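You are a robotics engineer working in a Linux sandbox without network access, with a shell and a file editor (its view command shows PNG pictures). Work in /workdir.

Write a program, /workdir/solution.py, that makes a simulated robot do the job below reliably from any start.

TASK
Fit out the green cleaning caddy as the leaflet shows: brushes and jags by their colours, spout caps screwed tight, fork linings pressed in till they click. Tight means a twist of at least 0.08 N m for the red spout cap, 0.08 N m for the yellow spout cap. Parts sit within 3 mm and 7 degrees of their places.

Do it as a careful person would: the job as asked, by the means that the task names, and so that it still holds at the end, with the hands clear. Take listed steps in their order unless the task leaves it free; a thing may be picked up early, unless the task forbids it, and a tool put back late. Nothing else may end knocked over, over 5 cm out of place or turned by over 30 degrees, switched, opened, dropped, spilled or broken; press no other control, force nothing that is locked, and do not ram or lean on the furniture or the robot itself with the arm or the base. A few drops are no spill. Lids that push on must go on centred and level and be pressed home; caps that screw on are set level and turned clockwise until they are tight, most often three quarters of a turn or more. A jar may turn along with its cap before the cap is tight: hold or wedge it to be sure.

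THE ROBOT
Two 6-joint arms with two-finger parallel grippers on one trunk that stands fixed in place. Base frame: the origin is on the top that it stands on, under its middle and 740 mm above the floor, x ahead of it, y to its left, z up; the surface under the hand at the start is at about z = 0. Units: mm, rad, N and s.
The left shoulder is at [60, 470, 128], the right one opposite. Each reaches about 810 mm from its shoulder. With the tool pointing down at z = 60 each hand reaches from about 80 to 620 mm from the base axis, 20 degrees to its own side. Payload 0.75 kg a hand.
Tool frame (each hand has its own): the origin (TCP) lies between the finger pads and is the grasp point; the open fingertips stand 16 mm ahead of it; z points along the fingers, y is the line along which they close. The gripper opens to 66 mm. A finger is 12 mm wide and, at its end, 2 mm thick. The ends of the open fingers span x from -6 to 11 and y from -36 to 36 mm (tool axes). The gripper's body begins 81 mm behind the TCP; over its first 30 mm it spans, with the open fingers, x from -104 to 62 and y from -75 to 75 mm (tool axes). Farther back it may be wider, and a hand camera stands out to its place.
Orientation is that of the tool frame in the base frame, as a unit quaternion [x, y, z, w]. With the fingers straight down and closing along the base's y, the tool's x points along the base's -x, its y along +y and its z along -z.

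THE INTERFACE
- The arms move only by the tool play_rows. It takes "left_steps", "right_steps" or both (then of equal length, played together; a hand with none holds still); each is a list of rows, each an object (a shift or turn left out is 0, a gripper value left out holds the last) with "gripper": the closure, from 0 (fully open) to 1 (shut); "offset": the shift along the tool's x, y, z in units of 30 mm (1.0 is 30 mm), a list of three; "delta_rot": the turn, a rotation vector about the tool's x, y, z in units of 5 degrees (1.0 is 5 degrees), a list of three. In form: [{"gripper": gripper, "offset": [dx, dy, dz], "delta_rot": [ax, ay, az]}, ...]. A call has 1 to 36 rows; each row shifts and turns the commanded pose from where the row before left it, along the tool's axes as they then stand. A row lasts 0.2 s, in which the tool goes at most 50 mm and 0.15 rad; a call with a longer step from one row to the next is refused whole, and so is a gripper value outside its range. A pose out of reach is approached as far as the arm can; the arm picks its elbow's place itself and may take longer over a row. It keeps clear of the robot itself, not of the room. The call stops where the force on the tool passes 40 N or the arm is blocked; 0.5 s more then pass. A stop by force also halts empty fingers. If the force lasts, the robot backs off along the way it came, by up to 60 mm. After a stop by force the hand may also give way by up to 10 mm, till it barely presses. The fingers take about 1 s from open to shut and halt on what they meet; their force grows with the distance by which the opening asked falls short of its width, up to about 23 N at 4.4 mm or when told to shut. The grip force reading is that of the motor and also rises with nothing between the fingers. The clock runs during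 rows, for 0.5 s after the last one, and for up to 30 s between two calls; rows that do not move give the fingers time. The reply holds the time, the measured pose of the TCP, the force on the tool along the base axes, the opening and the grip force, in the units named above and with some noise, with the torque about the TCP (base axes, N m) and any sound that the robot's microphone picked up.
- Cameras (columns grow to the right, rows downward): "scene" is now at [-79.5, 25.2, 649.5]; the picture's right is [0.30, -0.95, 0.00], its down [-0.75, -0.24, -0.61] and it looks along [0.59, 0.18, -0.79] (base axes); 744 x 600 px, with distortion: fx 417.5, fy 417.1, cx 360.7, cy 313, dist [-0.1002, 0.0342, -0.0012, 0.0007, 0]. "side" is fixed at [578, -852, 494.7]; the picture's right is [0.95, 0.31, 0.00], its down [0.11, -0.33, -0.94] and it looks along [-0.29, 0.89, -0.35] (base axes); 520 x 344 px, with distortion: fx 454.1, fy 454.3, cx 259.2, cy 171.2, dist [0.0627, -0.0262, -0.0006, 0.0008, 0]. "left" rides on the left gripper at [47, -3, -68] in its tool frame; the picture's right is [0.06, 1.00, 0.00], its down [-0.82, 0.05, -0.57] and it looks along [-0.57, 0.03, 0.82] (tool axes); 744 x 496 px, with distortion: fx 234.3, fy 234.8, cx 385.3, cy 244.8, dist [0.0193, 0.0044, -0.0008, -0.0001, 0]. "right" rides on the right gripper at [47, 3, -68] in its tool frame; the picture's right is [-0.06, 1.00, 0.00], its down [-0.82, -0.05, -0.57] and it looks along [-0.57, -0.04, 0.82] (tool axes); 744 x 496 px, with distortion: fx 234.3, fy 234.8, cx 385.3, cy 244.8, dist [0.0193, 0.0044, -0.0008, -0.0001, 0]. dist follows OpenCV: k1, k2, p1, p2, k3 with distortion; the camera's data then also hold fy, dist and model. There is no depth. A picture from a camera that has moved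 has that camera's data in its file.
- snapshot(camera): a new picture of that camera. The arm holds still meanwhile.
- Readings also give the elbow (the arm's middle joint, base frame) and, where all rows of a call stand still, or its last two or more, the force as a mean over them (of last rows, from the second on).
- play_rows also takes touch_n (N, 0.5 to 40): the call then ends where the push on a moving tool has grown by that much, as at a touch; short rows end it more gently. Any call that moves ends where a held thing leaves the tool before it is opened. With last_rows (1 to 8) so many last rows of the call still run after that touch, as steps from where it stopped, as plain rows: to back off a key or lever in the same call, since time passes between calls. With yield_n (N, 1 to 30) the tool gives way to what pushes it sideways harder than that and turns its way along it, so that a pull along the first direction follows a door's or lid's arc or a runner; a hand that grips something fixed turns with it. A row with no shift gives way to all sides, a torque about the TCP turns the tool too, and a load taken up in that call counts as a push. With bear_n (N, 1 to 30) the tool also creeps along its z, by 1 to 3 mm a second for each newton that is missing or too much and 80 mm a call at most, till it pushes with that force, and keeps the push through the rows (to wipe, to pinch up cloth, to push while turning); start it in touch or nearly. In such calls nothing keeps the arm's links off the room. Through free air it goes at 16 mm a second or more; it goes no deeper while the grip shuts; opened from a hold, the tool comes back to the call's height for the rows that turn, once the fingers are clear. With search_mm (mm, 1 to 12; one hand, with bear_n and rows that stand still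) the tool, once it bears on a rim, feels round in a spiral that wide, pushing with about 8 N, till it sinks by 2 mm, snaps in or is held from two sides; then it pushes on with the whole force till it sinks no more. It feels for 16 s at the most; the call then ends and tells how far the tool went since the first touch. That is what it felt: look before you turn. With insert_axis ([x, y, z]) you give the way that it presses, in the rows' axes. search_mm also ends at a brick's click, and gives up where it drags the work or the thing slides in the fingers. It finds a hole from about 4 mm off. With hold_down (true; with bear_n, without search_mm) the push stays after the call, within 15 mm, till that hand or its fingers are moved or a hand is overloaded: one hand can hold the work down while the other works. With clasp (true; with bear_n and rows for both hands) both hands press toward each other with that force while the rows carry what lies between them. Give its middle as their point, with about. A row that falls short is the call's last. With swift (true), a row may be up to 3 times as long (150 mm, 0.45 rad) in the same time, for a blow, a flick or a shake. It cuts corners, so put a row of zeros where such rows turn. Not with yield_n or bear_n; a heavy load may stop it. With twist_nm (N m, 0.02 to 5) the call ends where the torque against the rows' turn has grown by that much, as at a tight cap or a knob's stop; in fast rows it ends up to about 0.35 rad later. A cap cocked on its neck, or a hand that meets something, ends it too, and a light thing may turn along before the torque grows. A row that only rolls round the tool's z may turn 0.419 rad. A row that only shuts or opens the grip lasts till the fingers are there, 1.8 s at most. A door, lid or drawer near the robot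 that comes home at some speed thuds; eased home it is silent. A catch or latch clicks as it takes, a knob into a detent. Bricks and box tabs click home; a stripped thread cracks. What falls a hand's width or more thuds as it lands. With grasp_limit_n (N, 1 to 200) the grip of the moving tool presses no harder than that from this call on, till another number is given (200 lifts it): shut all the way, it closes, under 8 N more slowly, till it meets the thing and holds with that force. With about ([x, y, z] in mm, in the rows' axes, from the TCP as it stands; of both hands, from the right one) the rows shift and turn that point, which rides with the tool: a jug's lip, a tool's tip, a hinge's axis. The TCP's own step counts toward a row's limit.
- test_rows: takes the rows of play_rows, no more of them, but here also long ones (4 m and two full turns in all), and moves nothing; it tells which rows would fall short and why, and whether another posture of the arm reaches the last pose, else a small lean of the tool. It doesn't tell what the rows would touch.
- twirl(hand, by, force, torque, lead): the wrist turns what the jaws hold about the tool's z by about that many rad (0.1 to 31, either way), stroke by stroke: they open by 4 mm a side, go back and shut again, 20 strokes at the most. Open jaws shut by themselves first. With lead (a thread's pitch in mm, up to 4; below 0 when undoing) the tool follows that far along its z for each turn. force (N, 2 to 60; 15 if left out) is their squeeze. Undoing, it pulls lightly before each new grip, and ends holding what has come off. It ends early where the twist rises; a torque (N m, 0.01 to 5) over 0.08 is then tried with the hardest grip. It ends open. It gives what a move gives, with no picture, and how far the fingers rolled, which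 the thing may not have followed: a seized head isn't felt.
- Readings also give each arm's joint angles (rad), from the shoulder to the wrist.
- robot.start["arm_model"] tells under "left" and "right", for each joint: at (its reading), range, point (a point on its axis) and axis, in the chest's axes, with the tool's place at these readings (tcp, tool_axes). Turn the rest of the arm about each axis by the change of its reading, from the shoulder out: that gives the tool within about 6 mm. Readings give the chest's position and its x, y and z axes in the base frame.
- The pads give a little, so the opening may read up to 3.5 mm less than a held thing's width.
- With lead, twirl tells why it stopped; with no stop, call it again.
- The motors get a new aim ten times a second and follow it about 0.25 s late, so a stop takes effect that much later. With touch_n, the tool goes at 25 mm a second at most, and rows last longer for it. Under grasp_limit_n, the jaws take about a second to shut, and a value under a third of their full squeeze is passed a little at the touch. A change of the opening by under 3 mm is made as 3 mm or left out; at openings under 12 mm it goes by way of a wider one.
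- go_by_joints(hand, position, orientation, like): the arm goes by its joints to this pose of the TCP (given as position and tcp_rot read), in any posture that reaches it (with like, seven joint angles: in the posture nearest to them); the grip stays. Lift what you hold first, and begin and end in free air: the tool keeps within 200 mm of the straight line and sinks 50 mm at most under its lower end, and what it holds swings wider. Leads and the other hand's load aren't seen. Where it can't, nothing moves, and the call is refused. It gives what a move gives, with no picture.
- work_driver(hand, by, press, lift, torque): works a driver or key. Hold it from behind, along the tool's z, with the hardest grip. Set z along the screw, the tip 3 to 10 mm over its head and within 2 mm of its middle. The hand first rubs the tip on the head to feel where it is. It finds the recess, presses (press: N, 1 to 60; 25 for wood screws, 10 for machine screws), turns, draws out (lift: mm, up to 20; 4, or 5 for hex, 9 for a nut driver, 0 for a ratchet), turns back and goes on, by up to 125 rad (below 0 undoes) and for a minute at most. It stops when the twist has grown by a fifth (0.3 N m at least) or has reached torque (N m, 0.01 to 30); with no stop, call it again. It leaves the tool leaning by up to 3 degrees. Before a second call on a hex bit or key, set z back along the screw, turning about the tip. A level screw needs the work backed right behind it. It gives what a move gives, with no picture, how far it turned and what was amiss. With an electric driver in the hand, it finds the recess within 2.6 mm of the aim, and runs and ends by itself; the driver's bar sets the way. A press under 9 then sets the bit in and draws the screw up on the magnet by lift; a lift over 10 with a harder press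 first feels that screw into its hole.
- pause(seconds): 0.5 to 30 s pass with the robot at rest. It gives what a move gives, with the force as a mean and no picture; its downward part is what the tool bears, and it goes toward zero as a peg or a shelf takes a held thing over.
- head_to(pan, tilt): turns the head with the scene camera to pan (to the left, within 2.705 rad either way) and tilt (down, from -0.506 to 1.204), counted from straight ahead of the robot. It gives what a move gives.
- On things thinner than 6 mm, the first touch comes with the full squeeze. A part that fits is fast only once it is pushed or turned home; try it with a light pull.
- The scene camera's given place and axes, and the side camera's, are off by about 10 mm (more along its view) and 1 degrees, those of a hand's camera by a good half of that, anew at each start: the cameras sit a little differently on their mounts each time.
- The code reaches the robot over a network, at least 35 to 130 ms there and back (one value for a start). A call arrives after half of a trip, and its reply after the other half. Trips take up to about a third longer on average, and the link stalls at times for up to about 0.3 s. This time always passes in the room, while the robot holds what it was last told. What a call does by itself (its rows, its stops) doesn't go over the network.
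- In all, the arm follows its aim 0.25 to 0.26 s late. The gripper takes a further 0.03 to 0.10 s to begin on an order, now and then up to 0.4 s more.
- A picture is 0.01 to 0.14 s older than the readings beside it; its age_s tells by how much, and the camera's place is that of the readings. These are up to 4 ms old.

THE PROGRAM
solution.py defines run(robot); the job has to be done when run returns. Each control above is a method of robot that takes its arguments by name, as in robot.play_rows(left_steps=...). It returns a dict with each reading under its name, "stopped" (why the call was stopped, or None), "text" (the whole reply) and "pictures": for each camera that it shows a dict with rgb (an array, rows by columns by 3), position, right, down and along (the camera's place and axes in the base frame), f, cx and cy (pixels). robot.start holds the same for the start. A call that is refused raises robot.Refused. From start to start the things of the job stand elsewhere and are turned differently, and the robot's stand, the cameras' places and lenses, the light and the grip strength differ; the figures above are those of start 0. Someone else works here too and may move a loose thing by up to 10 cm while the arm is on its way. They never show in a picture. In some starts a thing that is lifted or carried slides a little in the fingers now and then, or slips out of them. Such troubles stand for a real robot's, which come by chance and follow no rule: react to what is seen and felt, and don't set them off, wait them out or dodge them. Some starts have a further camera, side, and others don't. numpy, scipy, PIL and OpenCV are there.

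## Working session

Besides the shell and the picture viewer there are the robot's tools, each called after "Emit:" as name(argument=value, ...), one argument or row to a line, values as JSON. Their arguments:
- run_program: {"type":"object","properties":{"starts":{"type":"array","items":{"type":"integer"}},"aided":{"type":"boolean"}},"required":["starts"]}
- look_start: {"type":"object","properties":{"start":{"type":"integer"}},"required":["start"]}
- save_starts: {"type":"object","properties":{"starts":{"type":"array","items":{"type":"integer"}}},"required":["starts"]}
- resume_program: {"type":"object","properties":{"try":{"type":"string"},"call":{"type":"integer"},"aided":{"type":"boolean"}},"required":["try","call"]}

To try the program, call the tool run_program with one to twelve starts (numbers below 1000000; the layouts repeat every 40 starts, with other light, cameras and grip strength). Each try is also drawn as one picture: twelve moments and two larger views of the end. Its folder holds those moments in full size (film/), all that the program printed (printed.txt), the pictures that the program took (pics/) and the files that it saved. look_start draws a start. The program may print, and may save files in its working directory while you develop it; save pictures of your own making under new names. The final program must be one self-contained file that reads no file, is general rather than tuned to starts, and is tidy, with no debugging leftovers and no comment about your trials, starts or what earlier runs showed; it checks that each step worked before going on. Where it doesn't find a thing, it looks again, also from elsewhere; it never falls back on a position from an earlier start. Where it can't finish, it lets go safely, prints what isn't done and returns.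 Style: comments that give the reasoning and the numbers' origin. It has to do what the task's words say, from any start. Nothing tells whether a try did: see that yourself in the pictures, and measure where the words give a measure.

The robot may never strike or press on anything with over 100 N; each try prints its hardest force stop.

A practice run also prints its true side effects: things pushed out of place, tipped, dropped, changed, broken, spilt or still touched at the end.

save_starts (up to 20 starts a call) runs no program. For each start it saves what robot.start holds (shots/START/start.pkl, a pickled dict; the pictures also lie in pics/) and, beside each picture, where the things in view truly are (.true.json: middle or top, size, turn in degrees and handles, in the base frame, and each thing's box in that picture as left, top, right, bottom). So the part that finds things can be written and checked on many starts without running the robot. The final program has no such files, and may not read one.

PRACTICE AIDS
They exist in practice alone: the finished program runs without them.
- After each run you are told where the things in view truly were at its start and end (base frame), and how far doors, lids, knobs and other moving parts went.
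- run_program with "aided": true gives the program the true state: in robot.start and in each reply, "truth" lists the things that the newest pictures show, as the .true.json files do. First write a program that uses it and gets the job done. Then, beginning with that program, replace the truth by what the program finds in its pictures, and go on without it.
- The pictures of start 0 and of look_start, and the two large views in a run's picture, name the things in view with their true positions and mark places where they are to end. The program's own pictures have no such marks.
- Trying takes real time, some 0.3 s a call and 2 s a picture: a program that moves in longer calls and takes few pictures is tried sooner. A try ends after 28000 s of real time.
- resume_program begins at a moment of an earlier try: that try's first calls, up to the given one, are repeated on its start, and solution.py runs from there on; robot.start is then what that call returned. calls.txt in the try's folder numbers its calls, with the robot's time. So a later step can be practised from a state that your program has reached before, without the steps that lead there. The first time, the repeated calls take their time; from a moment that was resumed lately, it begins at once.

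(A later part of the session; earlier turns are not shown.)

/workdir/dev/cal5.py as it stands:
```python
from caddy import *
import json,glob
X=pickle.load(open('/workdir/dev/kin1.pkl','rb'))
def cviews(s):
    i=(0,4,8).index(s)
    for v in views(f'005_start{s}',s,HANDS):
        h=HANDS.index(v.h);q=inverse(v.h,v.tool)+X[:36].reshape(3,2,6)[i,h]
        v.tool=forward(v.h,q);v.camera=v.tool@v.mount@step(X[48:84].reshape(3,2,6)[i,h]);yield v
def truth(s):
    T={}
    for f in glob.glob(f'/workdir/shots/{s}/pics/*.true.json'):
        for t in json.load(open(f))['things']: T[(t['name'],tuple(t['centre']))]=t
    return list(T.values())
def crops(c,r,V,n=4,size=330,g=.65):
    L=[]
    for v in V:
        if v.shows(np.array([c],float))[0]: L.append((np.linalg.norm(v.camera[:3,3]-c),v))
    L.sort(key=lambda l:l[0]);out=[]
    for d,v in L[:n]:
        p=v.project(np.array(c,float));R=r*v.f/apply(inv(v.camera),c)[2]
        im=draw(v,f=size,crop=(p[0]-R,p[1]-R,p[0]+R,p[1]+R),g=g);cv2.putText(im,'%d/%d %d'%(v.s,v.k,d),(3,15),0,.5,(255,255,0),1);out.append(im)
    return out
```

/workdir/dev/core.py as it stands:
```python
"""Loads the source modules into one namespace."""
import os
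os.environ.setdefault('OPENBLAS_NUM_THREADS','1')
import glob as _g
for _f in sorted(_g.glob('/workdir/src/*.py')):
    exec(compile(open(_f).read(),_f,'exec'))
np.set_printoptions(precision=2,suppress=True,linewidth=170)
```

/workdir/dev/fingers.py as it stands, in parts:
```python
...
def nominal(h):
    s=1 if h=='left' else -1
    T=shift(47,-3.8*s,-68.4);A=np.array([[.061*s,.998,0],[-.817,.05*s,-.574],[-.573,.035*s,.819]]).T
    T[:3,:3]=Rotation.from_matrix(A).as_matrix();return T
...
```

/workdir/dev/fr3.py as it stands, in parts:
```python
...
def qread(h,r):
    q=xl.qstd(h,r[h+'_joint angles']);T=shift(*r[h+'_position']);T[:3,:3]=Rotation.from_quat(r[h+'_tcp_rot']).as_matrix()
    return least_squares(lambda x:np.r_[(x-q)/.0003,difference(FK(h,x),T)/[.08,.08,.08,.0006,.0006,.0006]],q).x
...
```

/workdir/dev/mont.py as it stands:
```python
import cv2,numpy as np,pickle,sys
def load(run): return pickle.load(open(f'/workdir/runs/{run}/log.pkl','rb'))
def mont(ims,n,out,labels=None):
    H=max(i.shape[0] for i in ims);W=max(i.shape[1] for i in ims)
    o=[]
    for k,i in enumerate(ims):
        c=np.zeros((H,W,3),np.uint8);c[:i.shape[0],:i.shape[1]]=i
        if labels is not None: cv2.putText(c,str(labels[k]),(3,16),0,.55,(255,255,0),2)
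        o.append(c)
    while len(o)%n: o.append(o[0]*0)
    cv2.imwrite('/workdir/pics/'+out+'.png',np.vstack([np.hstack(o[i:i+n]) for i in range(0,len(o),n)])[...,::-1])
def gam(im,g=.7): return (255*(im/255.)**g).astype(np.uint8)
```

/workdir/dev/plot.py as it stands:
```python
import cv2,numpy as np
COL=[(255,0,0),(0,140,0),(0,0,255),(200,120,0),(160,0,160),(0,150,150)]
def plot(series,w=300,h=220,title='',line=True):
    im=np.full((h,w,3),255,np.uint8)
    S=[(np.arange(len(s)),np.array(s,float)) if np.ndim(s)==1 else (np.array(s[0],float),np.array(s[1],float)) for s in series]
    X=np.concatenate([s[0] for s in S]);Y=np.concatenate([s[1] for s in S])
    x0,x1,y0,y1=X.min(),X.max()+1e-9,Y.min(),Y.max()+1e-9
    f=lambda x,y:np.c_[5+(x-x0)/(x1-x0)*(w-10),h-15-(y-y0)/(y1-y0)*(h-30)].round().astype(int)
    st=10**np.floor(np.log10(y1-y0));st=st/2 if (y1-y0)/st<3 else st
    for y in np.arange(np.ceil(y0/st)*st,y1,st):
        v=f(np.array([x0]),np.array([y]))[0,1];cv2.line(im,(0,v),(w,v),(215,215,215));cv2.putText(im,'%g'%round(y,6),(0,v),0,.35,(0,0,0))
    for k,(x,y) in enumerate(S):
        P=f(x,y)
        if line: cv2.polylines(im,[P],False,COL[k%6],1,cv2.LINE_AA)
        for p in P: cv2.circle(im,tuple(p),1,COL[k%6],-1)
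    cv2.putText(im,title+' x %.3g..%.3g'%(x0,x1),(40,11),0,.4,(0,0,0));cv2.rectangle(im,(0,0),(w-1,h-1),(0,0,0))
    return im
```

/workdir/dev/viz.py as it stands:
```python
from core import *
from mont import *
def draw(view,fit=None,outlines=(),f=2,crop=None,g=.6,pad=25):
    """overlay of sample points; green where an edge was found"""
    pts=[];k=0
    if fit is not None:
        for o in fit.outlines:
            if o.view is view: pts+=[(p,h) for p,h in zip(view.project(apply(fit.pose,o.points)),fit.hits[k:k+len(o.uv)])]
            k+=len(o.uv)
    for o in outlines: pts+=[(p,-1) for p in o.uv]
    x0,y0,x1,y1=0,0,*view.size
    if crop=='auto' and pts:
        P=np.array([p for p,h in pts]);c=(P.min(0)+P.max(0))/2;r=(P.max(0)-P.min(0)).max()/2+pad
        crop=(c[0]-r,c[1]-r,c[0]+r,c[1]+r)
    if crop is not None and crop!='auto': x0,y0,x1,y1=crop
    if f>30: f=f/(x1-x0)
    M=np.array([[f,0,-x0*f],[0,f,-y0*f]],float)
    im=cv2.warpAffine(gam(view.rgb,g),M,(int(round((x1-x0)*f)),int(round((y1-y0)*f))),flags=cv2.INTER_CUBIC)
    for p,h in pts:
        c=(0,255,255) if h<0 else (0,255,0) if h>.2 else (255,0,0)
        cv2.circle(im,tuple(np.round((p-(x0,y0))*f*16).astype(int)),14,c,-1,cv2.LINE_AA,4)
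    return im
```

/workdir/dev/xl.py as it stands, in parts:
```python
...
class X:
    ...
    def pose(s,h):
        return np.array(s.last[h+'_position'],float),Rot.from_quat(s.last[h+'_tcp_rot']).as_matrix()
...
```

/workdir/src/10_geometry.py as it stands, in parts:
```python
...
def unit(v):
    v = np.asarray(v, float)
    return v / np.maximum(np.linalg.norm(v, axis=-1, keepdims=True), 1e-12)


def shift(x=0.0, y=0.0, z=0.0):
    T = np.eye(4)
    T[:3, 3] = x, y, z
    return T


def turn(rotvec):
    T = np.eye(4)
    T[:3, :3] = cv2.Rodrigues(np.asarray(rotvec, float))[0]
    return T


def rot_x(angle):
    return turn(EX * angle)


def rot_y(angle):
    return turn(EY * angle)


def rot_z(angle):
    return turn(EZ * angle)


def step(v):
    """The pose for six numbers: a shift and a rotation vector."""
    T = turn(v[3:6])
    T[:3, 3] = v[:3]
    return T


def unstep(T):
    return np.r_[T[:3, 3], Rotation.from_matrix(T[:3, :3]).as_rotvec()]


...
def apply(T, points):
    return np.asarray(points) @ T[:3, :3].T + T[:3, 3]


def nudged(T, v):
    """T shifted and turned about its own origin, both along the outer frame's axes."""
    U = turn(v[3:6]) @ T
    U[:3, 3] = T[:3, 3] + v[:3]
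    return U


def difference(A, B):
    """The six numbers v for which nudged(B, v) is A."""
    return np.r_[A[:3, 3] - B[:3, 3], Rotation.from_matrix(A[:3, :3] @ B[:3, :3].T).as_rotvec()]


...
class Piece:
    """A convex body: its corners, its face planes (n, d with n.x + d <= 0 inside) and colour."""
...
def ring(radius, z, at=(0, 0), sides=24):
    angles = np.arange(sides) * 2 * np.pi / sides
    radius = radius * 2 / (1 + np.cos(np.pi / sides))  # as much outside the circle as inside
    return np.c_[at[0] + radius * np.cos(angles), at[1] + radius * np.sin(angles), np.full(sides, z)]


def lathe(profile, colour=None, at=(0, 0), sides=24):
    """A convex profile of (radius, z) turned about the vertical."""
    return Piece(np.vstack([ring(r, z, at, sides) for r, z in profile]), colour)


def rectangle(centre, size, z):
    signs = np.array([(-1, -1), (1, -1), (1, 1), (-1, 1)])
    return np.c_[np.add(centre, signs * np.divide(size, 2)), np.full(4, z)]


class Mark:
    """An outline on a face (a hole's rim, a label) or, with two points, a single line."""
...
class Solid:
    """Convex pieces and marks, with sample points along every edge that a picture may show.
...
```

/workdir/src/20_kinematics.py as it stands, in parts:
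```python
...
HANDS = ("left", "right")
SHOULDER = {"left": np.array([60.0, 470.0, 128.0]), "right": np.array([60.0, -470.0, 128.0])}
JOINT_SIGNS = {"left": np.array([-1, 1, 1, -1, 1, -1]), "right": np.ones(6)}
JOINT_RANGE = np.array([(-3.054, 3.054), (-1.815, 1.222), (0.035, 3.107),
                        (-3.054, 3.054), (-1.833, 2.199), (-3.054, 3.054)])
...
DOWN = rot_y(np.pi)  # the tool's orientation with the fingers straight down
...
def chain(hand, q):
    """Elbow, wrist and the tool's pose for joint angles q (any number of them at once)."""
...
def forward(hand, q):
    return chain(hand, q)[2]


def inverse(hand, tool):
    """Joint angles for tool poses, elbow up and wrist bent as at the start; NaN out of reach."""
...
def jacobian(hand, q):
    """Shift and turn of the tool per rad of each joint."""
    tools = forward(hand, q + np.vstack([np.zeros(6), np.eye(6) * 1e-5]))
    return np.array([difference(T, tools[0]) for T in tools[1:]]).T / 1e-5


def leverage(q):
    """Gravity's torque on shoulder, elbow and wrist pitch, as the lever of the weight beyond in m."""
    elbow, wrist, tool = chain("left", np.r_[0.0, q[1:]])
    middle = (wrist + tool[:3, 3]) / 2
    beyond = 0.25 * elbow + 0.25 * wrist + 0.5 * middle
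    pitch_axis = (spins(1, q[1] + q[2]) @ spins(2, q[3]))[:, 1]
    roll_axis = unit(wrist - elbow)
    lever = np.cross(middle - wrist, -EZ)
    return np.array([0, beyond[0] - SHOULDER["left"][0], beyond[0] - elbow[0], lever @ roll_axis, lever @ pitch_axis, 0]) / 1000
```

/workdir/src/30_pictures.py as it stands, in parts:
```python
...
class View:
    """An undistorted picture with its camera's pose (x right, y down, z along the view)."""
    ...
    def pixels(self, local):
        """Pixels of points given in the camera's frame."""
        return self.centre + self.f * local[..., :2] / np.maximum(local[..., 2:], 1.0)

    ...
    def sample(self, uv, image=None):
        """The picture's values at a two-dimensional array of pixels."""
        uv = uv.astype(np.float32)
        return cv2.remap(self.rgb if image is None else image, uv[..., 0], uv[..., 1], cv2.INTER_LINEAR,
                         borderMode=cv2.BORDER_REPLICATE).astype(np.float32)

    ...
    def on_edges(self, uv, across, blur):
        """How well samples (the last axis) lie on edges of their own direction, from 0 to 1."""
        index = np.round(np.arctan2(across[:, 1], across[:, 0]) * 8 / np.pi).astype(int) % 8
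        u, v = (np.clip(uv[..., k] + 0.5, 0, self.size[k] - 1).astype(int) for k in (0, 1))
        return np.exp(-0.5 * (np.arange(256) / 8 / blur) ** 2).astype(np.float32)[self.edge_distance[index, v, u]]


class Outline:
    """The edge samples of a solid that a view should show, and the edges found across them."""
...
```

View /workdir/pics/a.png

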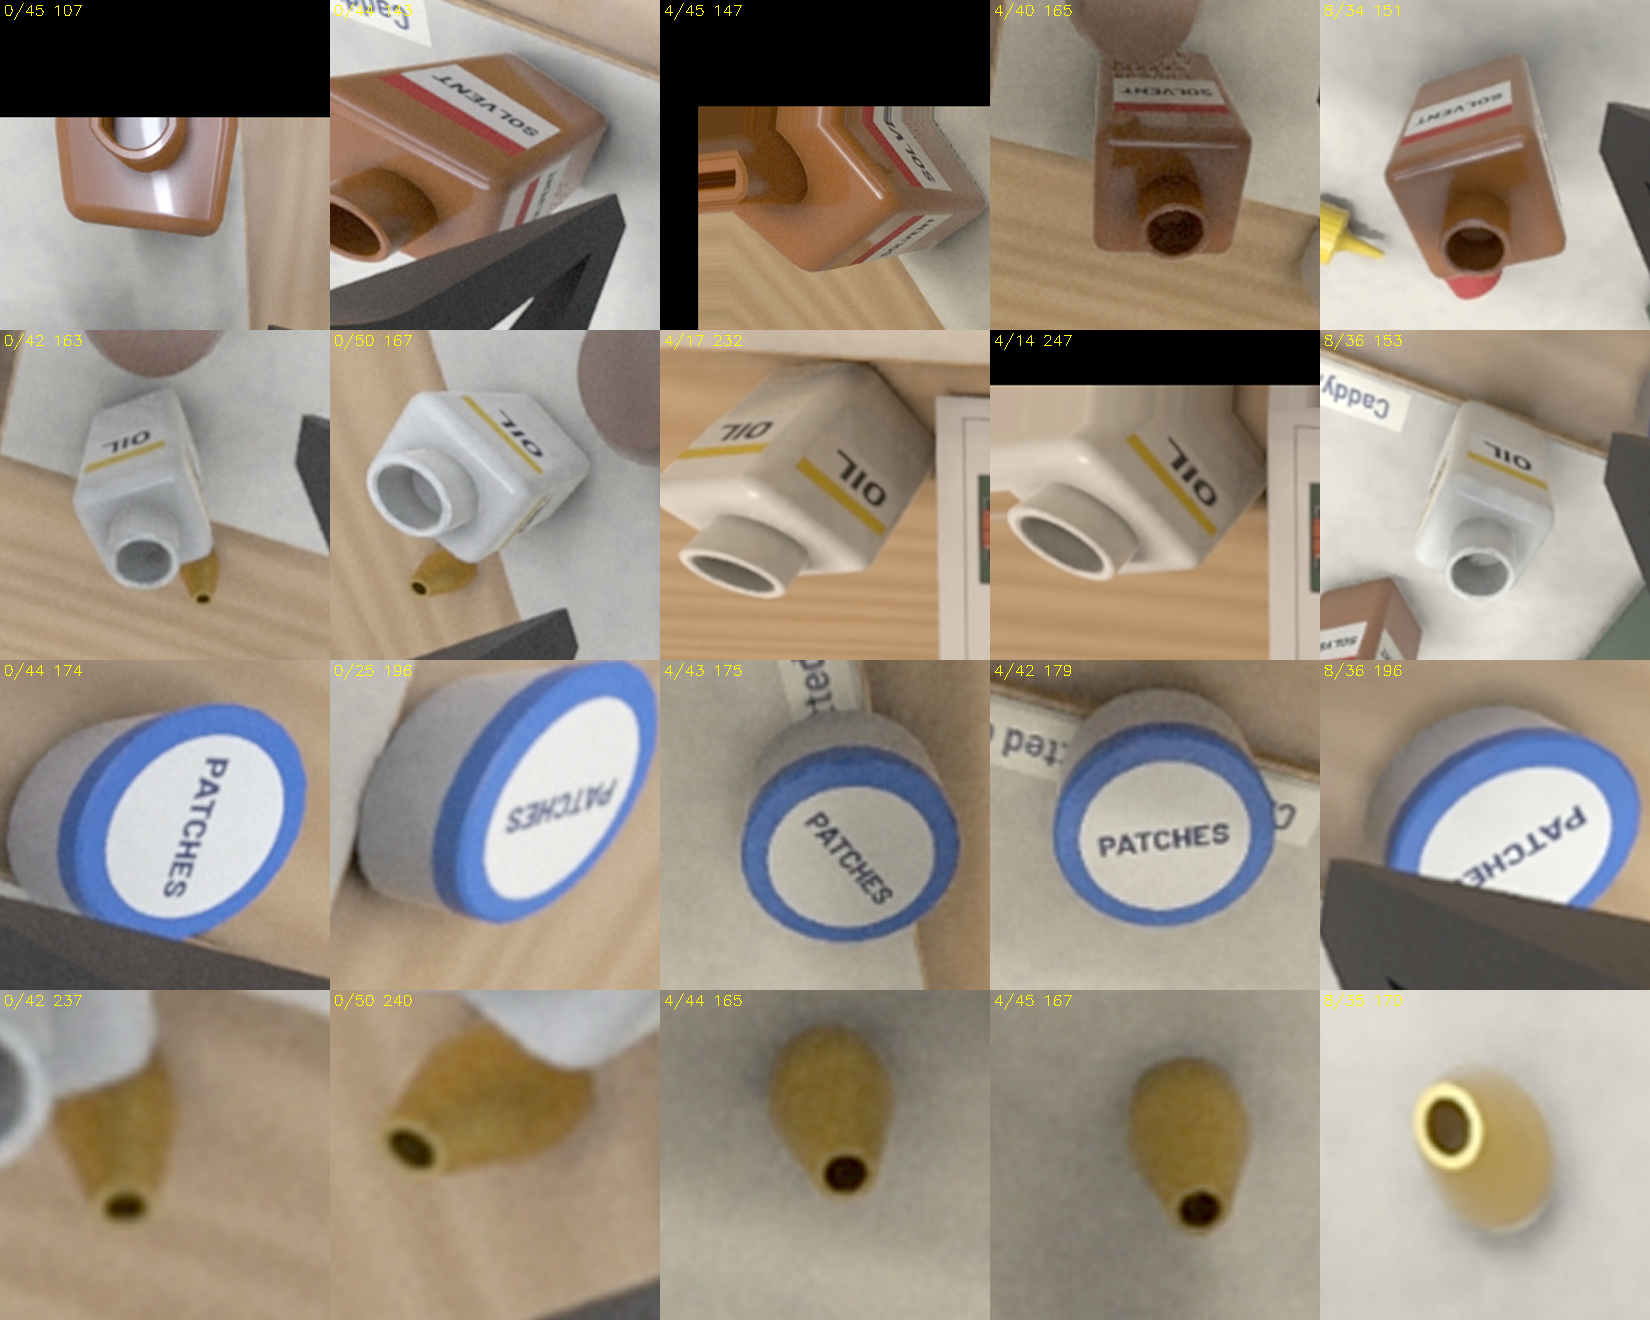

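```bash
cd /workdir/dev; cat > /tmp/c.py <<'E'
import sys;sys.path.insert(0,'/workdir/dev')
from cal5 import *
V={s:list(cviews(s)) for s in(0,4,8)};I=[]
for name,r,n in(('orange fork lining',42,(1,2,1)),('wooden rod handle',70,(2,2,0)),('caddy fork',85,(0,2,0)),('yellow bore brush',45,(0,2,0)),('blue patch jag',40,(0,2,0))):
    for s,m in zip(V,n):
        for t in truth(s):
            if t['name']==name: I+=crops(t['centre'],r,V[s],m)
mont(I,5,'a')
E
python3 /tmp/c.py
```

```text
(no output)
```

View /workdir/pics/a.png

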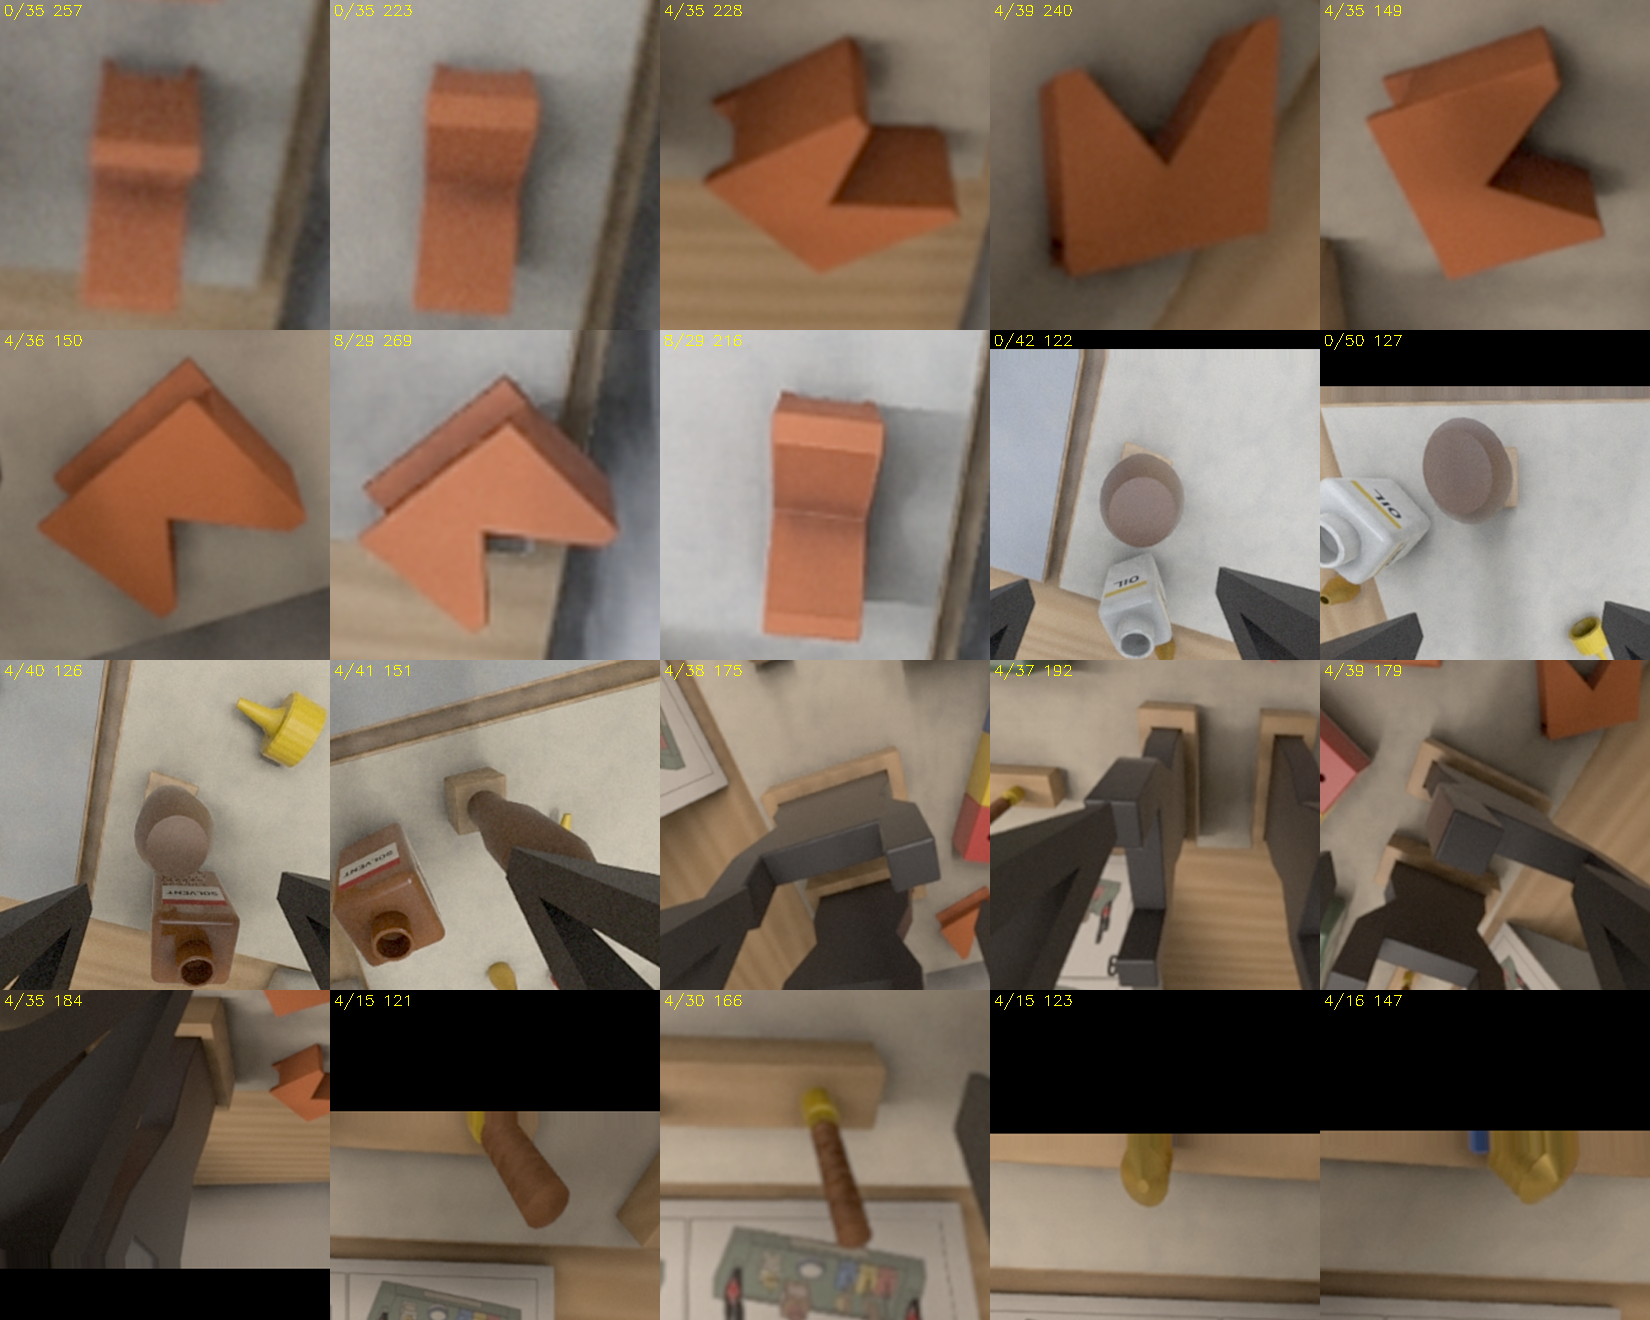

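```bash
cd /workdir/dev; cat > fr5.py <<'E'
from fr3 import *
D=pickle.load(open('fr.pkl','rb'))
L,st=load('007_start4')
for h in HANDS: D.append((L,np.array([qread(h,l[4]) for l in L]),np.array([l[1][h] for l in L])))
for j in range(6):
  for L,Q,C in D:
    lev=np.array([leverage(q) for q in Q])[1:,j];dq=np.diff(Q[:,j]);m=np.abs(dq)>.006;s=np.sign(dq)[m];y=1000*(C-Q)[1:,j][m];lev=lev[m]
    A=np.c_[lev,s,s*np.abs(lev)] if j in(1,2) else np.c_[s*0+1,s,lev]
    x=np.linalg.solve(A.T@A+np.diag([1e-3,1e-3,1e-3]),A.T@y);print(j,x,'%.1f'%np.std(y-A@x),'%.2f..%.2f'%(lev.min(),lev.max()),end=' | ')
  print()
E
python3 fr5.py
```

```text
0 [-0.   2.6  0. ] 2.5 0.00..0.00 | 0 [-0.5  2.2  0. ] 2.2 0.00..0.00 | 0 [0.2 0.3 0. ] 4.8 0.00..0.00 | 0 [0.1 1.7 0. ] 3.7 0.00..0.00 | 0 [-1.   2.6  0. ] 2.2 0.00..0.00 | 0 [1.  2.7 0. ] 2.0 0.00..0.00 | 
1 [-36.8   1.   32.8] 2.0 0.11..0.34 | 1 [-38.2   3.5  19.8] 3.0 0.12..0.46 | 1 [-29.3   1.4  33. ] 4.8 0.10..0.34 | 1 [-28.9   2.1  27.4] 4.2 0.14..0.46 | 1 [-29.8  17.  -28.7] 2.0 0.25..0.27 | 1 [-55.1  -9.1  62.1] 3.1 0.35..0.38 | 
2 [-12.5   8.3  -0.5] 2.5 0.21..0.26 | 2 [-17.9 -37.1 181.8] 6.5 0.21..0.25 | 2 [-11.1   9.1 -14.6] 3.6 0.21..0.26 | 2 [-41.5 -14.4  87.6] 10.7 0.21..0.25 | 2 [-58.8  28.5 -94.1] 3.7 0.22..0.23 | 2 [-21.6  20.4 -71.4] 5.0 0.22..0.23 | 
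3 [   0.7    3.  -172.4] 5.1 -0.01..0.02 | 3 [  0.7   3.2 -25.8] 3.5 -0.01..0.02 | 3 [   1.     1.2 -171.4] 5.8 -0.01..0.02 | 3 [ 1.   2.8 78.4] 2.5 -0.01..0.01 | 3 [ -1.3   2.3 -72.6] 2.3 -0.01..0.01 | 3 [  1.2   2.5 -52.4] 2.4 -0.01..0.00 | 
4 [  1.    4.3 -31. ] 3.3 -0.02..0.08 | 4 [ -1.5   2.1 -10.4] 4.2 -0.01..0.06 | 4 [-0.4  4.  -1.4] 3.5 -0.02..0.07 | 4 [-1.3  3.7  7. ] 5.7 -0.01..0.05 | 4 [ 1.6  3.4 37.2] 3.2 -0.01..0.01 | 4 [  -1.     2.4 -133.2] 3.7 -0.01..0.01 | 
5 [-0.7  1.5  0. ] 5.1 0.00..0.00 | 5 [-0.1  3.   0. ] 3.9 0.00..0.00 | 5 [-1.   0.4  0. ] 7.5 0.00..0.00 | 5 [0.8 2.  0. ] 4.6 0.00..0.00 | 5 [0.2 2.9 0. ] 2.7 0.00..0.00 | 5 [2.8 2.6 0. ] 3.2 0.00..0.00 | 
```

```bash
cd /workdir; python3 - <<'E'
s=open('src/20_kinematics.py').read()
s=s[:s.index('def leverage')]+'''def lead(q, heading):
    """How far the motors' aim must lie ahead for the joints to come to rest at q.

    The shoulder and elbow sag with the lever of the weight beyond them, and every joint stops
    short by its friction when it comes from one side (heading, -1 to 1). The numbers are fitted
    to the readings after free moves; what is left scatters by 2 to 3 mrad.
    """
    elbow, wrist, tool = chain("left", np.r_[0.0, q[1:]])
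    weight = 0.25 * elbow[0] + 0.5 * wrist[0] + 0.25 * tool[0, 3]
    on_shoulder, on_elbow = (weight - SHOULDER["left"][0]) / 1000, (weight - elbow[0]) / 1000
    sag = np.array([0, 35 * on_shoulder, 25 * on_elbow, 0, 0, 0])
    friction = np.array([2.5, 2 + 28 * abs(on_shoulder), 7, 2.7, 3.3, 2.5])
    return (friction * heading - sag) / 1000
'''
open('src/20_kinematics.py','w').write(s)
E
cat > src/50_arms.py <<'E'
# ======================================================================================
# One arm: its readings, its moves and its camera
# ======================================================================================

FULL_OPENING = 66.0


def pose_of(position, quaternion):
    T = shift(*position)
    T[:3, :3] = Rotation.from_quat(quaternion).as_matrix()
    return T


def eased(count):
    """Fractions of a move, row by row, that start and end gently."""
    speeds = np.minimum(np.minimum(np.arange(count), np.arange(count)[::-1]) + 1.0, 3)
    return np.cumsum(speeds) / speeds.sum()


class Arm:
    """Poses handed to an Arm are true ones: it adds its joints' zero errors to what they read."""

    ROW_MM, ROW_RAD = 44.0, 0.13  # within a row's limits, with room for the lead
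    MOST_ROWS = 36

    def __init__(self, robot, hand):
        self.robot, self.hand = robot, hand
        self.offset = np.zeros(6)  # true joint angles less their readings
        self.bias = np.zeros(6)  # the lead that this arm has turned out to need beyond lead()
        self.held, self.grip = None, None  # the part in the fingers, and its pose in the tool's frame
        self.read(robot.start)
        self.aim = forward(hand, self.q)
        self.told_mount = inv(self.aim) @ View(robot.start["pictures"][hand]).camera
        self.mount = self.told_mount

    def read(self, reply):
        """Takes the readings; the pose's digits sharpen the joint angles, which come in mrad."""
        self.reply = reply
        q = np.delete(reply[self.hand + "_joint angles"], 2) * JOINT_SIGNS[self.hand]
        told = pose_of(reply[self.hand + "_position"], reply[self.hand + "_tcp_rot"])
        weight = 0.0003 / np.array([0.08] * 3 + [0.0006] * 3)
        J = jacobian(self.hand, q) * weight[:, None]
        self.q = q + np.linalg.solve(J.T @ J + np.eye(6), J.T @ (difference(told, forward(self.hand, q)) * weight))
        self.width = reply[self.hand + "_grip_width"]
        self.force = np.array(reply[self.hand + "_contact_force"])

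    @property
    def joints(self):
        return self.q + self.offset

    @property
    def tool(self):
        return forward(self.hand, self.joints)

    def call(self, control, **arguments):
        reply = getattr(self.robot, control)(**arguments)
        self.read(reply)
        if reply["stopped"]:
            self.aim = forward(self.hand, self.q)  # a stop leaves the arm aiming where it is
        return reply

    def rows(self, rows, **options):
        return self.call("play_rows", **{self.hand + "_steps": rows}, **options)

    def play(self, aims, still=0, **options):
        """Takes the motors' aim through these poses; returns the last reply."""
        rows = []
        for aim in aims:
            v = unstep(inv(self.aim) @ aim)
            count = int(max(np.linalg.norm(v[:3]) / 49, np.linalg.norm(v[3:]) / 0.148)) + 1
            for k in range(count):
                row = unstep(inv(step(v * k / count)) @ step(v * (k + 1) / count))
                rows.append({"offset": (row[:3] / 30).tolist(), "delta_rot": (row[3:] / (5 * DEG)).tolist()})
            self.aim = aim
        rows += [{} for _ in range(still)]
        for first in range(0, len(rows), self.MOST_ROWS):
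            reply = self.rows(rows[first:first + self.MOST_ROWS], **options)
            if reply["stopped"]:
                break
        return reply

    def follow(self, path, free=True, **options):
        """Moves through true joint angles, one set a row. Free moves teach the arm its bias."""
        aims, last, heading = [], self.joints, np.zeros(6)
        for q in path:
            heading = np.clip(heading + (q - last) / 0.002, -1, 1)
            aims.append(forward(self.hand, q - self.offset + lead(q, heading) + self.bias))
            last = q
        reply = self.play(aims, **options)
        if free and not reply["stopped"]:
            self.bias = np.clip(self.bias + 0.4 * np.clip(last - self.joints, -0.012, 0.012), -0.03, 0.03)
        return reply

    def paced(self, path, row_mm):
        """Joint angles row by row along a finely given path."""
        tools = forward(self.hand, path)
        turned = np.einsum("nij,nij->n", tools[1:, :3, :3], tools[:-1, :3, :3])
        cost = np.maximum(np.linalg.norm(np.diff(tools[:, :3, 3], axis=0), axis=1) / row_mm,
                          np.arccos(np.clip((turned - 1) / 2, -1, 1)) / (self.ROW_RAD * min(1, row_mm / 15)))
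        run = np.r_[0, np.cumsum(cost + 1e-9)]
        count = int(np.ceil(run[-1] + min(2, run[-1])))
        return np.array([np.interp(eased(count) * run[-1], run, joint) for joint in path.T]).T

    def line(self, target, row_mm=20.0, **options):
        """Moves the tool straight to a pose."""
        here = self.tool
        way = difference(target, here)
        path = inverse(self.hand, np.array([nudged(here, way * s) for s in np.linspace(0, 1, 25)]))
        if np.isnan(path).any():
            raise Setback("a pose is out of reach")
        return self.follow(self.paced(path, row_mm), **options)

    def settle(self, target, within=1.0, point=(0, 0, 0), tries=4):
        """Repeats a short move until a point of the tool has come that close to where it belongs."""
        for _ in range(tries):
            if np.linalg.norm(apply(self.tool, point) - apply(target, point)) < within:
                return
            self.follow([inverse(self.hand, target)], still=1)

    def anchor(self):
        """Tells the arm its aim outright. Rows only add to the aim, so it drifts after stops."""
        self.aim = forward(self.hand, self.q + lead(self.q, 0) + self.bias)
        self.call("go_by_joints", hand=self.hand, position=self.aim[:3, 3].tolist(),
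                  orientation=Rotation.from_matrix(self.aim[:3, :3]).as_quat().tolist(),
                  like=np.insert(self.q * JOINT_SIGNS[self.hand], 2, 0).tolist())

    def open_to(self, width, **options):
        return self.rows([{"gripper": float(np.clip(1 - width / FULL_OPENING, 0, 1))}], **options)

    def look(self):
        """A picture from the hand's camera, placed where that camera truly is."""
        view = View(self.robot.snapshot(camera=self.hand)["pictures"][self.hand])
        q = inverse(self.hand, view.camera @ inv(self.told_mount))
        if np.abs(q - self.q).max() < 0.05:
            self.q = q  # the picture's pose is newer and finer than the last readings
        view.hand, view.q = self.hand, self.q
        view.camera = self.tool @ self.mount
        view.blockers = [(fingers(round(self.width)), inv(self.mount))]
        return view

    def calibrate_mount(self, view):
        """Finds how the camera sits on the hand from the outline of the open fingers."""
        solid = finger_lines(FULL_OPENING)
        view.camera, view.blockers = self.told_mount, []
        outline = Outline(view, solid, np.eye(4), limit=80)
        brightness = np.log(cv2.GaussianBlur(view.rgb.astype(np.float32).mean(2), (0, 0), 1.5) + 10)
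        points, best = apply(inv(view.camera), outline.points), np.zeros(3)
        for pitch, count in (((2, 2, 3), 8), ((0.7, 0.7, 1), 3)):
            grid = best + np.array(list(itertools.product(range(-count, count + 1), repeat=3))) * pitch
            uv = view.pixels(points - grid[:, None])
            inner, outer = (view.sample(uv + side * outline.across, brightness) for side in (4, -4))
            best = grid[np.clip(inner - outer, -0.7, 0.7).mean(1).argmin()]  # dark inside, light outside
        view.camera = camera = view.camera @ shift(*best)
        fit = Fit([(view, solid)], lambda x: camera @ step(x) @ inv(camera), [3] * 3 + [0.01] * 3, reaches=(8, 6, 4, 3))
        self.mount = inv(fit.pose) @ camera
        return fit
E
cat > src/40_hand.py <<'E'
# ======================================================================================
# The gripper's shape, measured in the hand cameras' pictures (tool frame)
# ======================================================================================

class Setback(Exception):
    """A step did not come off; the job looks again and has another go at it."""


def finger_lines(width):
    """Stretches of the fingers' outline as their own camera sees it, y counted out from the pad."""
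    stretches = [((14.56, 15.5, -15), (8.38, 1.8, 16), -0.45, 0.93), ((8.04, 0, 16.08), (-1.56, 0, 16.19), 0.15, 0.85),
                 ((-1.56, 0, 16.19), (-21.69, 5.56, -40), 0.05, 1.1), ((-8.89, 19.85, -30), (-0.15, 9.75, -5), -0.2, 0.2),
                 ((3.11, 1.87, -5), (10.19, 6.34, -43.7), 0.65, 0.93)]
    marks = []
    for side in (1, -1):
        for a, b, *ends in stretches:
            points = np.add(a, np.outer(ends[::side], np.subtract(b, a))) + (0, width / 2, 0)
            marks.append(Mark(points * (1, side, 1), (0.57, 0, -0.82)))
    return Solid([box((0, 1), (0, 1), (-300, -299))], marks, spacing=1.0)


@functools.lru_cache(maxsize=None)
def fingers(width):
    """Both fingers, a little generous, for what they hide in a picture."""
    blade = [(9, 0, 17), (-2, 0, 17), (9, 2.5, 17), (-2, 2.5, 17), (22, 25, -45), (26, 5, -45), (-24, 5, -45), (-22, 25, -45)]
    root = list(itertools.product((-26, 30), (5, 32), (-40, -66)))
    return Solid([Piece(np.add(corners, (0, width / 2, 0)) * (1, side, 1))
                  for corners in (blade, root) for side in (1, -1)], spacing=50)
E
cat > src/45_models.py <<'E'
# ======================================================================================
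# The things of the job. Sizes are fitted to close pictures from the hand cameras.
# ======================================================================================

MAT = 12.0  # the mat's top over the table
DECK = 42.0  # the caddy's deck over the table
END_TOP = 62.1  # the top of the caddy's two end blocks


def caddy_outline():
    """The caddy's edges, in its own frame: origin on the table under its middle, y along it."""
    pieces = [box((-72, 72), (-150, 150), (MAT, DECK), "green"), lathe([(2.6, DECK), (2.6, 62.8)], at=(42, 45), sides=12)]
    marks = [rectangle((-32, 75), (57.2, 106.2), DECK), rectangle((-30, -102), (35.2, 35.2), DECK),
             rectangle((38, -40), (45.2, 45.2), DECK), ring(25.6, DECK, (-36, -28), 48), ring(4.4, DECK, (42, 105), 16)]
    for side in (1, -1):
        pieces.append(box((-74.6, 74.6), (145.3 * side, 178.5 * side), (MAT, END_TOP), "green", bevel=2.35))
        pieces.append(box((70.7 * side, 74.7 * side), (-150, 150), (MAT, 48.6), "green"))
        marks.append(rectangle((0, 162 * side), (70.8, 16.8), END_TOP))
    return Solid(pieces, [Mark(points, EZ) for points in marks], rounded=True)


CADDY = caddy_outline()
E
cat > src/55_survey.py <<'E'
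# ======================================================================================
# The arms' zero errors and the caddy's place, from the hand cameras' views of the caddy
# ======================================================================================

def locate_roughly(view, solid, pose, span, pitch, blur):
    """The pose near the given one, as if the camera were turned by up to span, that best fits."""
    outline = Outline(view, solid, pose, limit=150)
    if len(outline.uv) < 30:
        return pose
    points = apply(inv(view.camera) @ pose, outline.points).astype(np.float32)
    grid = np.array(list(itertools.product(np.arange(-span, span + 1e-6, pitch), repeat=3)))
    turned = points @ Rotation.from_rotvec(grid).as_matrix().astype(np.float32).transpose(0, 2, 1)
    best = grid[view.on_edges(view.pixels(turned), outline.across, blur).mean(1).argmax()]
    return view.camera @ turn(best) @ inv(view.camera) @ pose


def fit_freely(view, solid, pose, spread, others=(), **options):
    return Fit([(view, solid)], lambda x: nudged(pose, x), spread, others, **options)


class Survey:
    """Nearly all of the gap between readings and truth is one constant error in each joint.

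    Every view of the caddy tells where the camera was, relative to the caddy, so a handful of
    views in different postures gives those errors; about 0.5 mm and 0.2 degrees remain.
    """

    OFFSET_SPREAD = np.array([1.2, 0.8, 0.8, 3.5, 1.6, 3.0]) * DEG
    REMAINDER = np.array([0.6] * 3 + [0.2 * DEG] * 3)

    def __init__(self, arms, caddy):
        self.arms, self.first_guess, self.caddy, self.sightings = arms, caddy, caddy, []
        self.x = np.zeros(15)

    def sight(self, view, others=()):
        """Fits the caddy in a hand camera's view and, if it is seen well, improves the estimate."""
        known = sum(hand == view.hand for hand, *_ in self.sightings)
        nudges = [(0, 0, 0)] + [tuple(d) for d in np.vstack([np.eye(3), -np.eye(3)]) * (8 if known < 2 else 3)]
        best = None
        for nudge in nudges:
            guess = locate_roughly(view, CADDY, shift(*nudge) @ self.caddy, *((9 * DEG, DEG, 4) if known < 2 else (2 * DEG, 0.4 * DEG, 2)))
            fit = fit_freely(view, CADDY, guess, [8] * 3 + [0.04] * 3, others, reaches=(10, 8, 6, 4, 3) if known < 2 else (6, 4, 3))
            best = fit if best is None or fit.support > best.support else best
            if best.support > 0.75:
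                break
        if best.support > 0.6 and best.count > 150:
            to_caddy = np.eye(6)  # a turn about the tool moves the caddy's middle as well
            to_caddy[:3, 3:] = np.cross(np.eye(3), best.pose[:3, 3] - self.arms[view.hand].tool[:3, 3]).T
            noise = 4 * np.linalg.inv(best.information + 1e-6 * np.eye(6)) + to_caddy @ np.diag(self.REMAINDER ** 2) @ to_caddy.T
            self.sightings.append((view.hand, view.q, inv(view.camera) @ best.pose, np.linalg.inv(np.linalg.cholesky(noise))))
            self.solve()
            view.camera = self.arms[view.hand].tool @ self.arms[view.hand].mount
        return best

    def misfits(self, x):
        caddy = nudged(self.first_guess, np.r_[x[12:14], 0, 0, 0, x[14]])
        offsets = dict(zip(HANDS, x[:12].reshape(2, 6)))
        return np.concatenate([weight @ difference(forward(hand, q + offsets[hand]) @ self.arms[hand].mount @ seen, caddy)
                               for hand, q, seen, weight in self.sightings])

    def solve(self):
        spread = np.r_[self.OFFSET_SPREAD, self.OFFSET_SPREAD, 10, 10, 1.5 * DEG]
        for round_ in range(4):
            misfit = self.misfits(self.x)
            slopes = np.array([(self.misfits(self.x + d) - misfit) / d.sum() for d in np.diag(spread * 1e-3)]).T
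            # A view that disagrees with the others has locked on to wrong edges and counts less.
            weight = np.repeat(1 / (1 + (round_ > 0) * (misfit.reshape(-1, 6) ** 2).sum(1) / 20), 6)
            self.x -= np.linalg.solve(slopes.T @ (slopes * weight[:, None]) + np.diag(spread ** -2.0),
                                      slopes.T @ (weight * misfit) + self.x / spread ** 2)
        self.caddy = nudged(self.first_guess, np.r_[self.x[12:14], 0, 0, 0, self.x[14]])
        for hand, offset in zip(HANDS, self.x[:12].reshape(2, 6)):
            self.arms[hand].offset = offset.copy()
E
cat > dev/rec.py <<'E'
"""Recording wrapper round the robot, and a replay of such a record."""
import pickle,time,os,json,glob,numpy as np,cv2
class Rec:
    def __init__(s,robot):
        s._r=robot;s.Refused=robot.Refused;s.start=robot.start;s.n=0;s.f=open('rec.pkl','wb');s.log=open('log.txt','w');s.t=robot.start.get('t',0);s.truth=robot.start.get('truth')
        s._put(('start',{},robot.start))
    def _put(s,x):
        n,a,r=x
        if isinstance(r,dict):
            r=dict(r);r['pictures']={c:{**p,'rgb':cv2.imencode('.png',np.ascontiguousarray(p['rgb']),[cv2.IMWRITE_PNG_COMPRESSION,1])[1]} for c,p in r.get('pictures',{}).items()}
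        pickle.dump((n,a,r),s.f);s.f.flush()
    def note(s,*a): print('%4d %6.1f'%(s.n,s.t),*a,file=s.log,flush=True)
    def __getattr__(s,name):
        def f(**a):
            s.n+=1
            try: r=getattr(s._r,name)(**a)
            except s.Refused as e:
                s._put((name,a,str(e)));s.note('REFUSED',name,e);raise
            s._put((name,a,r));s.t=r.get('t',s.t);s.truth=r.get('truth',s.truth)
            if r.get('stopped'): s.note('STOP',name,r['stopped'])
            return r
        return f
def records(run):
    f=open(run if '/' in run else f'/workdir/runs/{run}/rec.pkl','rb')
    while True:
        try: n,a,r=pickle.load(f)
        except EOFError: return
        yield n,a,r
def decode(r):
    if isinstance(r,dict):
        for p in r['pictures'].values(): p['rgb']=cv2.imdecode(p['rgb'],1)
    return r
class Replay:
    class Refused(Exception): pass
    class End(BaseException): pass
    def __init__(s,run,upto=10**9):
        s.g=records(run);s.start=decode(next(s.g)[2]);s.n=0;s.t=0;s.truth=s.start.get('truth');s.upto=upto;s.quiet=False
    def note(s,*a):
        if not s.quiet: print('%4d %6.1f'%(s.n,s.t),*a)
    def __getattr__(s,name):
        def f(**a):
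            s.n+=1
            x=next(s.g,None)
            if x is None or s.n>s.upto: raise s.End()
            if x[0]!=name: print('diverged at',s.n,name,x[0]);raise s.End()
            if isinstance(x[2],str): raise s.Refused(x[2])
            r=decode(x[2]);s.t=r.get('t',s.t);s.truth=r.get('truth',s.truth)
            if r.get('stopped'): s.note('STOP',name,r['stopped'])
            return r
        return f
E
cat > dev/ex.py <<'E'
"""Helpers for experiments that use the truth."""
from core import *
from rec import *
def truths(robot):
    T={}
    for t in robot.start['truth']: T.setdefault(t['name'],[]).append(t)
    return T
def jmove(arm,T,**k):
    q=inverse(arm.hand,T);assert not np.isnan(q).any() and np.all(q>JOINT_RANGE[:,0]) and np.all(q<JOINT_RANGE[:,1]),(q,T)
    return arm.follow(arm.paced(np.linspace(arm.joints,q,40),arm.ROW_MM),**k)
def at(x,y,z,yaw=0,tilt=0,roll=0): return shift(x,y,z)@rot_z(yaw*DEG)@rot_y(-tilt*DEG)@DOWN@rot_z(roll*DEG)
def setup(robot,sh,right=True):
    A={h:Arm(robot,h) for h in HANDS};S=Survey(A,shift(311,187+sh,0))
    L,R=A['left'],A['right']
    for a in A.values(): a.anchor()
    def see(a,T,first=False):
        jmove(a,T);v=a.look()
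        if first:
            f=a.calibrate_mount(v);robot.note('mount',f.support,unstep(inv(a.told_mount)@a.mount));v.camera=a.tool@a.mount;v.blockers=[(fingers(66),inv(a.mount))]
        f=S.sight(v);robot.note('see',a.hand,'%.2f'%f.support,f.count,difference(a.tool,T)[:3],np.degrees(a.offset),S.caddy[:2,3],a.bias*1000)
    y=187+sh
    see(L,at(370,y+40,230),True)
    for T in(at(330,y+20,130,-90),at(300,y+20,130,70),at(400,y-60,150,0,20),at(310,y+100,150,-60,-20)): see(L,T)
    jmove(L,at(300,420,250))
    if right:
        see(R,at(330,y-170,220,60,25),True)
        for T in(at(300,y-200,150,-30),at(280,y-190,130,60,35,-90),at(330,y-200,150,-90)):
            if np.isnan(inverse('right',T)).any(): robot.note('skip');continue
            see(R,T)
        jmove(R,at(300,-300,250))
    return A,S
E
cat > solution.py <<'E'
import sys
sys.path.insert(0,'/workdir/dev')
from ex import *
def run(robot):
    robot=Rec(robot);T=truths(robot);sh=T['red bore brush'][0]['centre'][1]-162
    A,S=setup(robot,sh);L,R=A['left'],A['right']
    def snap(a,tag):
        v=a.look();robot.note('PIC',tag);V.append((tag,robot.n,v.camera,L.tool,R.tool,L.width,R.width))
    V=[]
    def cam(a,eye,target,up=(0,0,1)):
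        z=unit(np.subtract(target,eye));x=unit(np.cross(z,up));C=shift(*eye);C[:3,:3]=np.c_[x,np.cross(z,x),z]
        return C@rot_x(-25*DEG)@inv(a.mount)
    # the right camera looks level along +y; the left hand shows itself and its parts
    jmove(R,cam(R,(300,-130,260),(300,100,260)));robot.note(R.tool[:3,3],R.q)
    for yaw in(0,45,90):
        jmove(L,at(300,130,190,-yaw));snap(R,'hand%d'%yaw)
    jmove(L,at(300,130,190,-180+5));snap(R,'hand180')
    for w in(66,30,10):
        L.open_to(w);jmove(L,at(300,50,270,-90));snap(R,'fing%d'%w)
    jmove(L,at(300,50,270,0));snap(R,'fingside')
    def show(name,c,top,depth,w,yaw=0,zs=300):
        L.open_to(w);G=at(c[0],c[1],top-depth+16,yaw)@shift(-3,0,0)
        jmove(L,at(300,300,300,yaw));jmove(L,shift(0,0,280-G[2,3])@G);L.line(shift(0,0,40)@G);L.settle(shift(0,0,40)@G);snap(L,name+' pre')
        L.line(G,8);L.settle(G,1.0);robot.note(name,difference(L.tool,G));L.open_to(0);robot.note('width',L.width);G1=L.tool;snap(L,name+' gripped')
        L.line(shift(0,0,40)@G,8);L.line(shift(0,0,zs-G[2,3])@G);snap(L,name+' held')
        for y in(0,-90):
            jmove(L,at(300,-20 if 'fork' not in name else 20,zs+(10 if 'fork' not in name else 40),y));snap(R,name+' side%d'%y)
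        jmove(L,shift(0,0,zs-G[2,3])@G);L.line(shift(0,0,30)@G);L.settle(shift(0,0,30)@G1,.8);L.line(shift(0,0,16)@G1,6);L.settle(shift(0,0,16)@G1,.6,tries=6);snap(L,name+' over')
        r=L.line(G1,3,free=False,touch_n=5);robot.note(r['text'][:300].replace('\n',' | '),difference(L.tool,G1))
        if L.tool[2,3]-G1[2,3]>3:
            r=L.rows([{}]*4,bear_n=6,search_mm=4);robot.note(r['text'][:400].replace('\n',' | '),difference(L.tool,G1))
        snap(L,name+' back');L.open_to(w);L.line(shift(0,0,280-G[2,3])@G);L.anchor()
    if sh==0:
        for n in('red bore brush','blue patch jag','yellow bore brush'):
            t=T[n][0];show(n,t['centre'],t['foot_top_z'][1],22,30)
    else:
        for n in('blue bore brush','red patch jag','yellow patch jag'):
            t=T[n][0];show(n,t['centre'],t['foot_top_z'][1],22,30)
    t=T['caddy fork'][0];show('fork',t['centre'],155,55,40)
    pickle.dump(V,open('V.pkl','wb'))
E
cd dev; python3 - <<'E'
from ex import *
class A: mount=None
from fingers import nominal
def cam(eye,target,up=(0,0,1)):
    z=unit(np.subtract(target,eye));x=unit(np.cross(z,up));C=shift(*eye);C[:3,:3]=np.c_[x,np.cross(z,x),z]
    return C@rot_x(-25*DEG)@inv(nominal('right'))
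T=cam((300,-130,260),(300,100,260));print(T,inverse('right',T))
for T in(at(300,130,190,-175),at(300,-20,310,0),at(300,-20,310,-90),at(300,20,340,-90),at(455,50,280),at(455,100,300)): print(inverse('left',T))
for y in(187,237):print([inverse('right',T) for T in(at(330,y-170,220,60,25),at(300,y-200,150,-30),at(280,y-190,130,60,35,-90),at(330,y-200,150,-90))])
E
```

```text
[[ -0.06   1.    -0.   299.07]
 [ -0.17  -0.01   0.98 -54.43]
 [  0.98   0.06   0.17 225.49]
 [  0.     0.     0.     1.  ]] [0.74 0.2  2.19 2.26 1.24 0.5 ]
[-0.96  0.2   1.44 -0.    1.5   2.1 ]
[-1.12   nan   nan   nan   nan   nan]
[-1.12   nan   nan   nan   nan   nan]
[-1.08   nan   nan   nan   nan   nan]
[-0.82   nan   nan   nan   nan   nan]
[-0.75   nan   nan   nan   nan   nan]
[array([ 1.07,  0.41,  1.1 , -0.01,  1.2 ,  0.02]), array([ 1.09,  0.59,  0.96, -0.  ,  1.59,  1.61]), array([ 1.15,  0.22,  1.74, -0.11,  0.58, -1.39]), array([ 1.04,  0.66,  0.83, -0.  ,  1.64,  2.61])]
[array([ 1.11,  0.63,  0.73, -0.03,  1.35,  0.07]), array([ 1.13,  0.91,  0.38, -0.  ,  1.85,  1.65]), array([ 1.2 ,  0.37,  1.52, -0.14,  0.65, -1.33]), array([1.08,  nan,  nan,  nan,  nan,  nan])]
```

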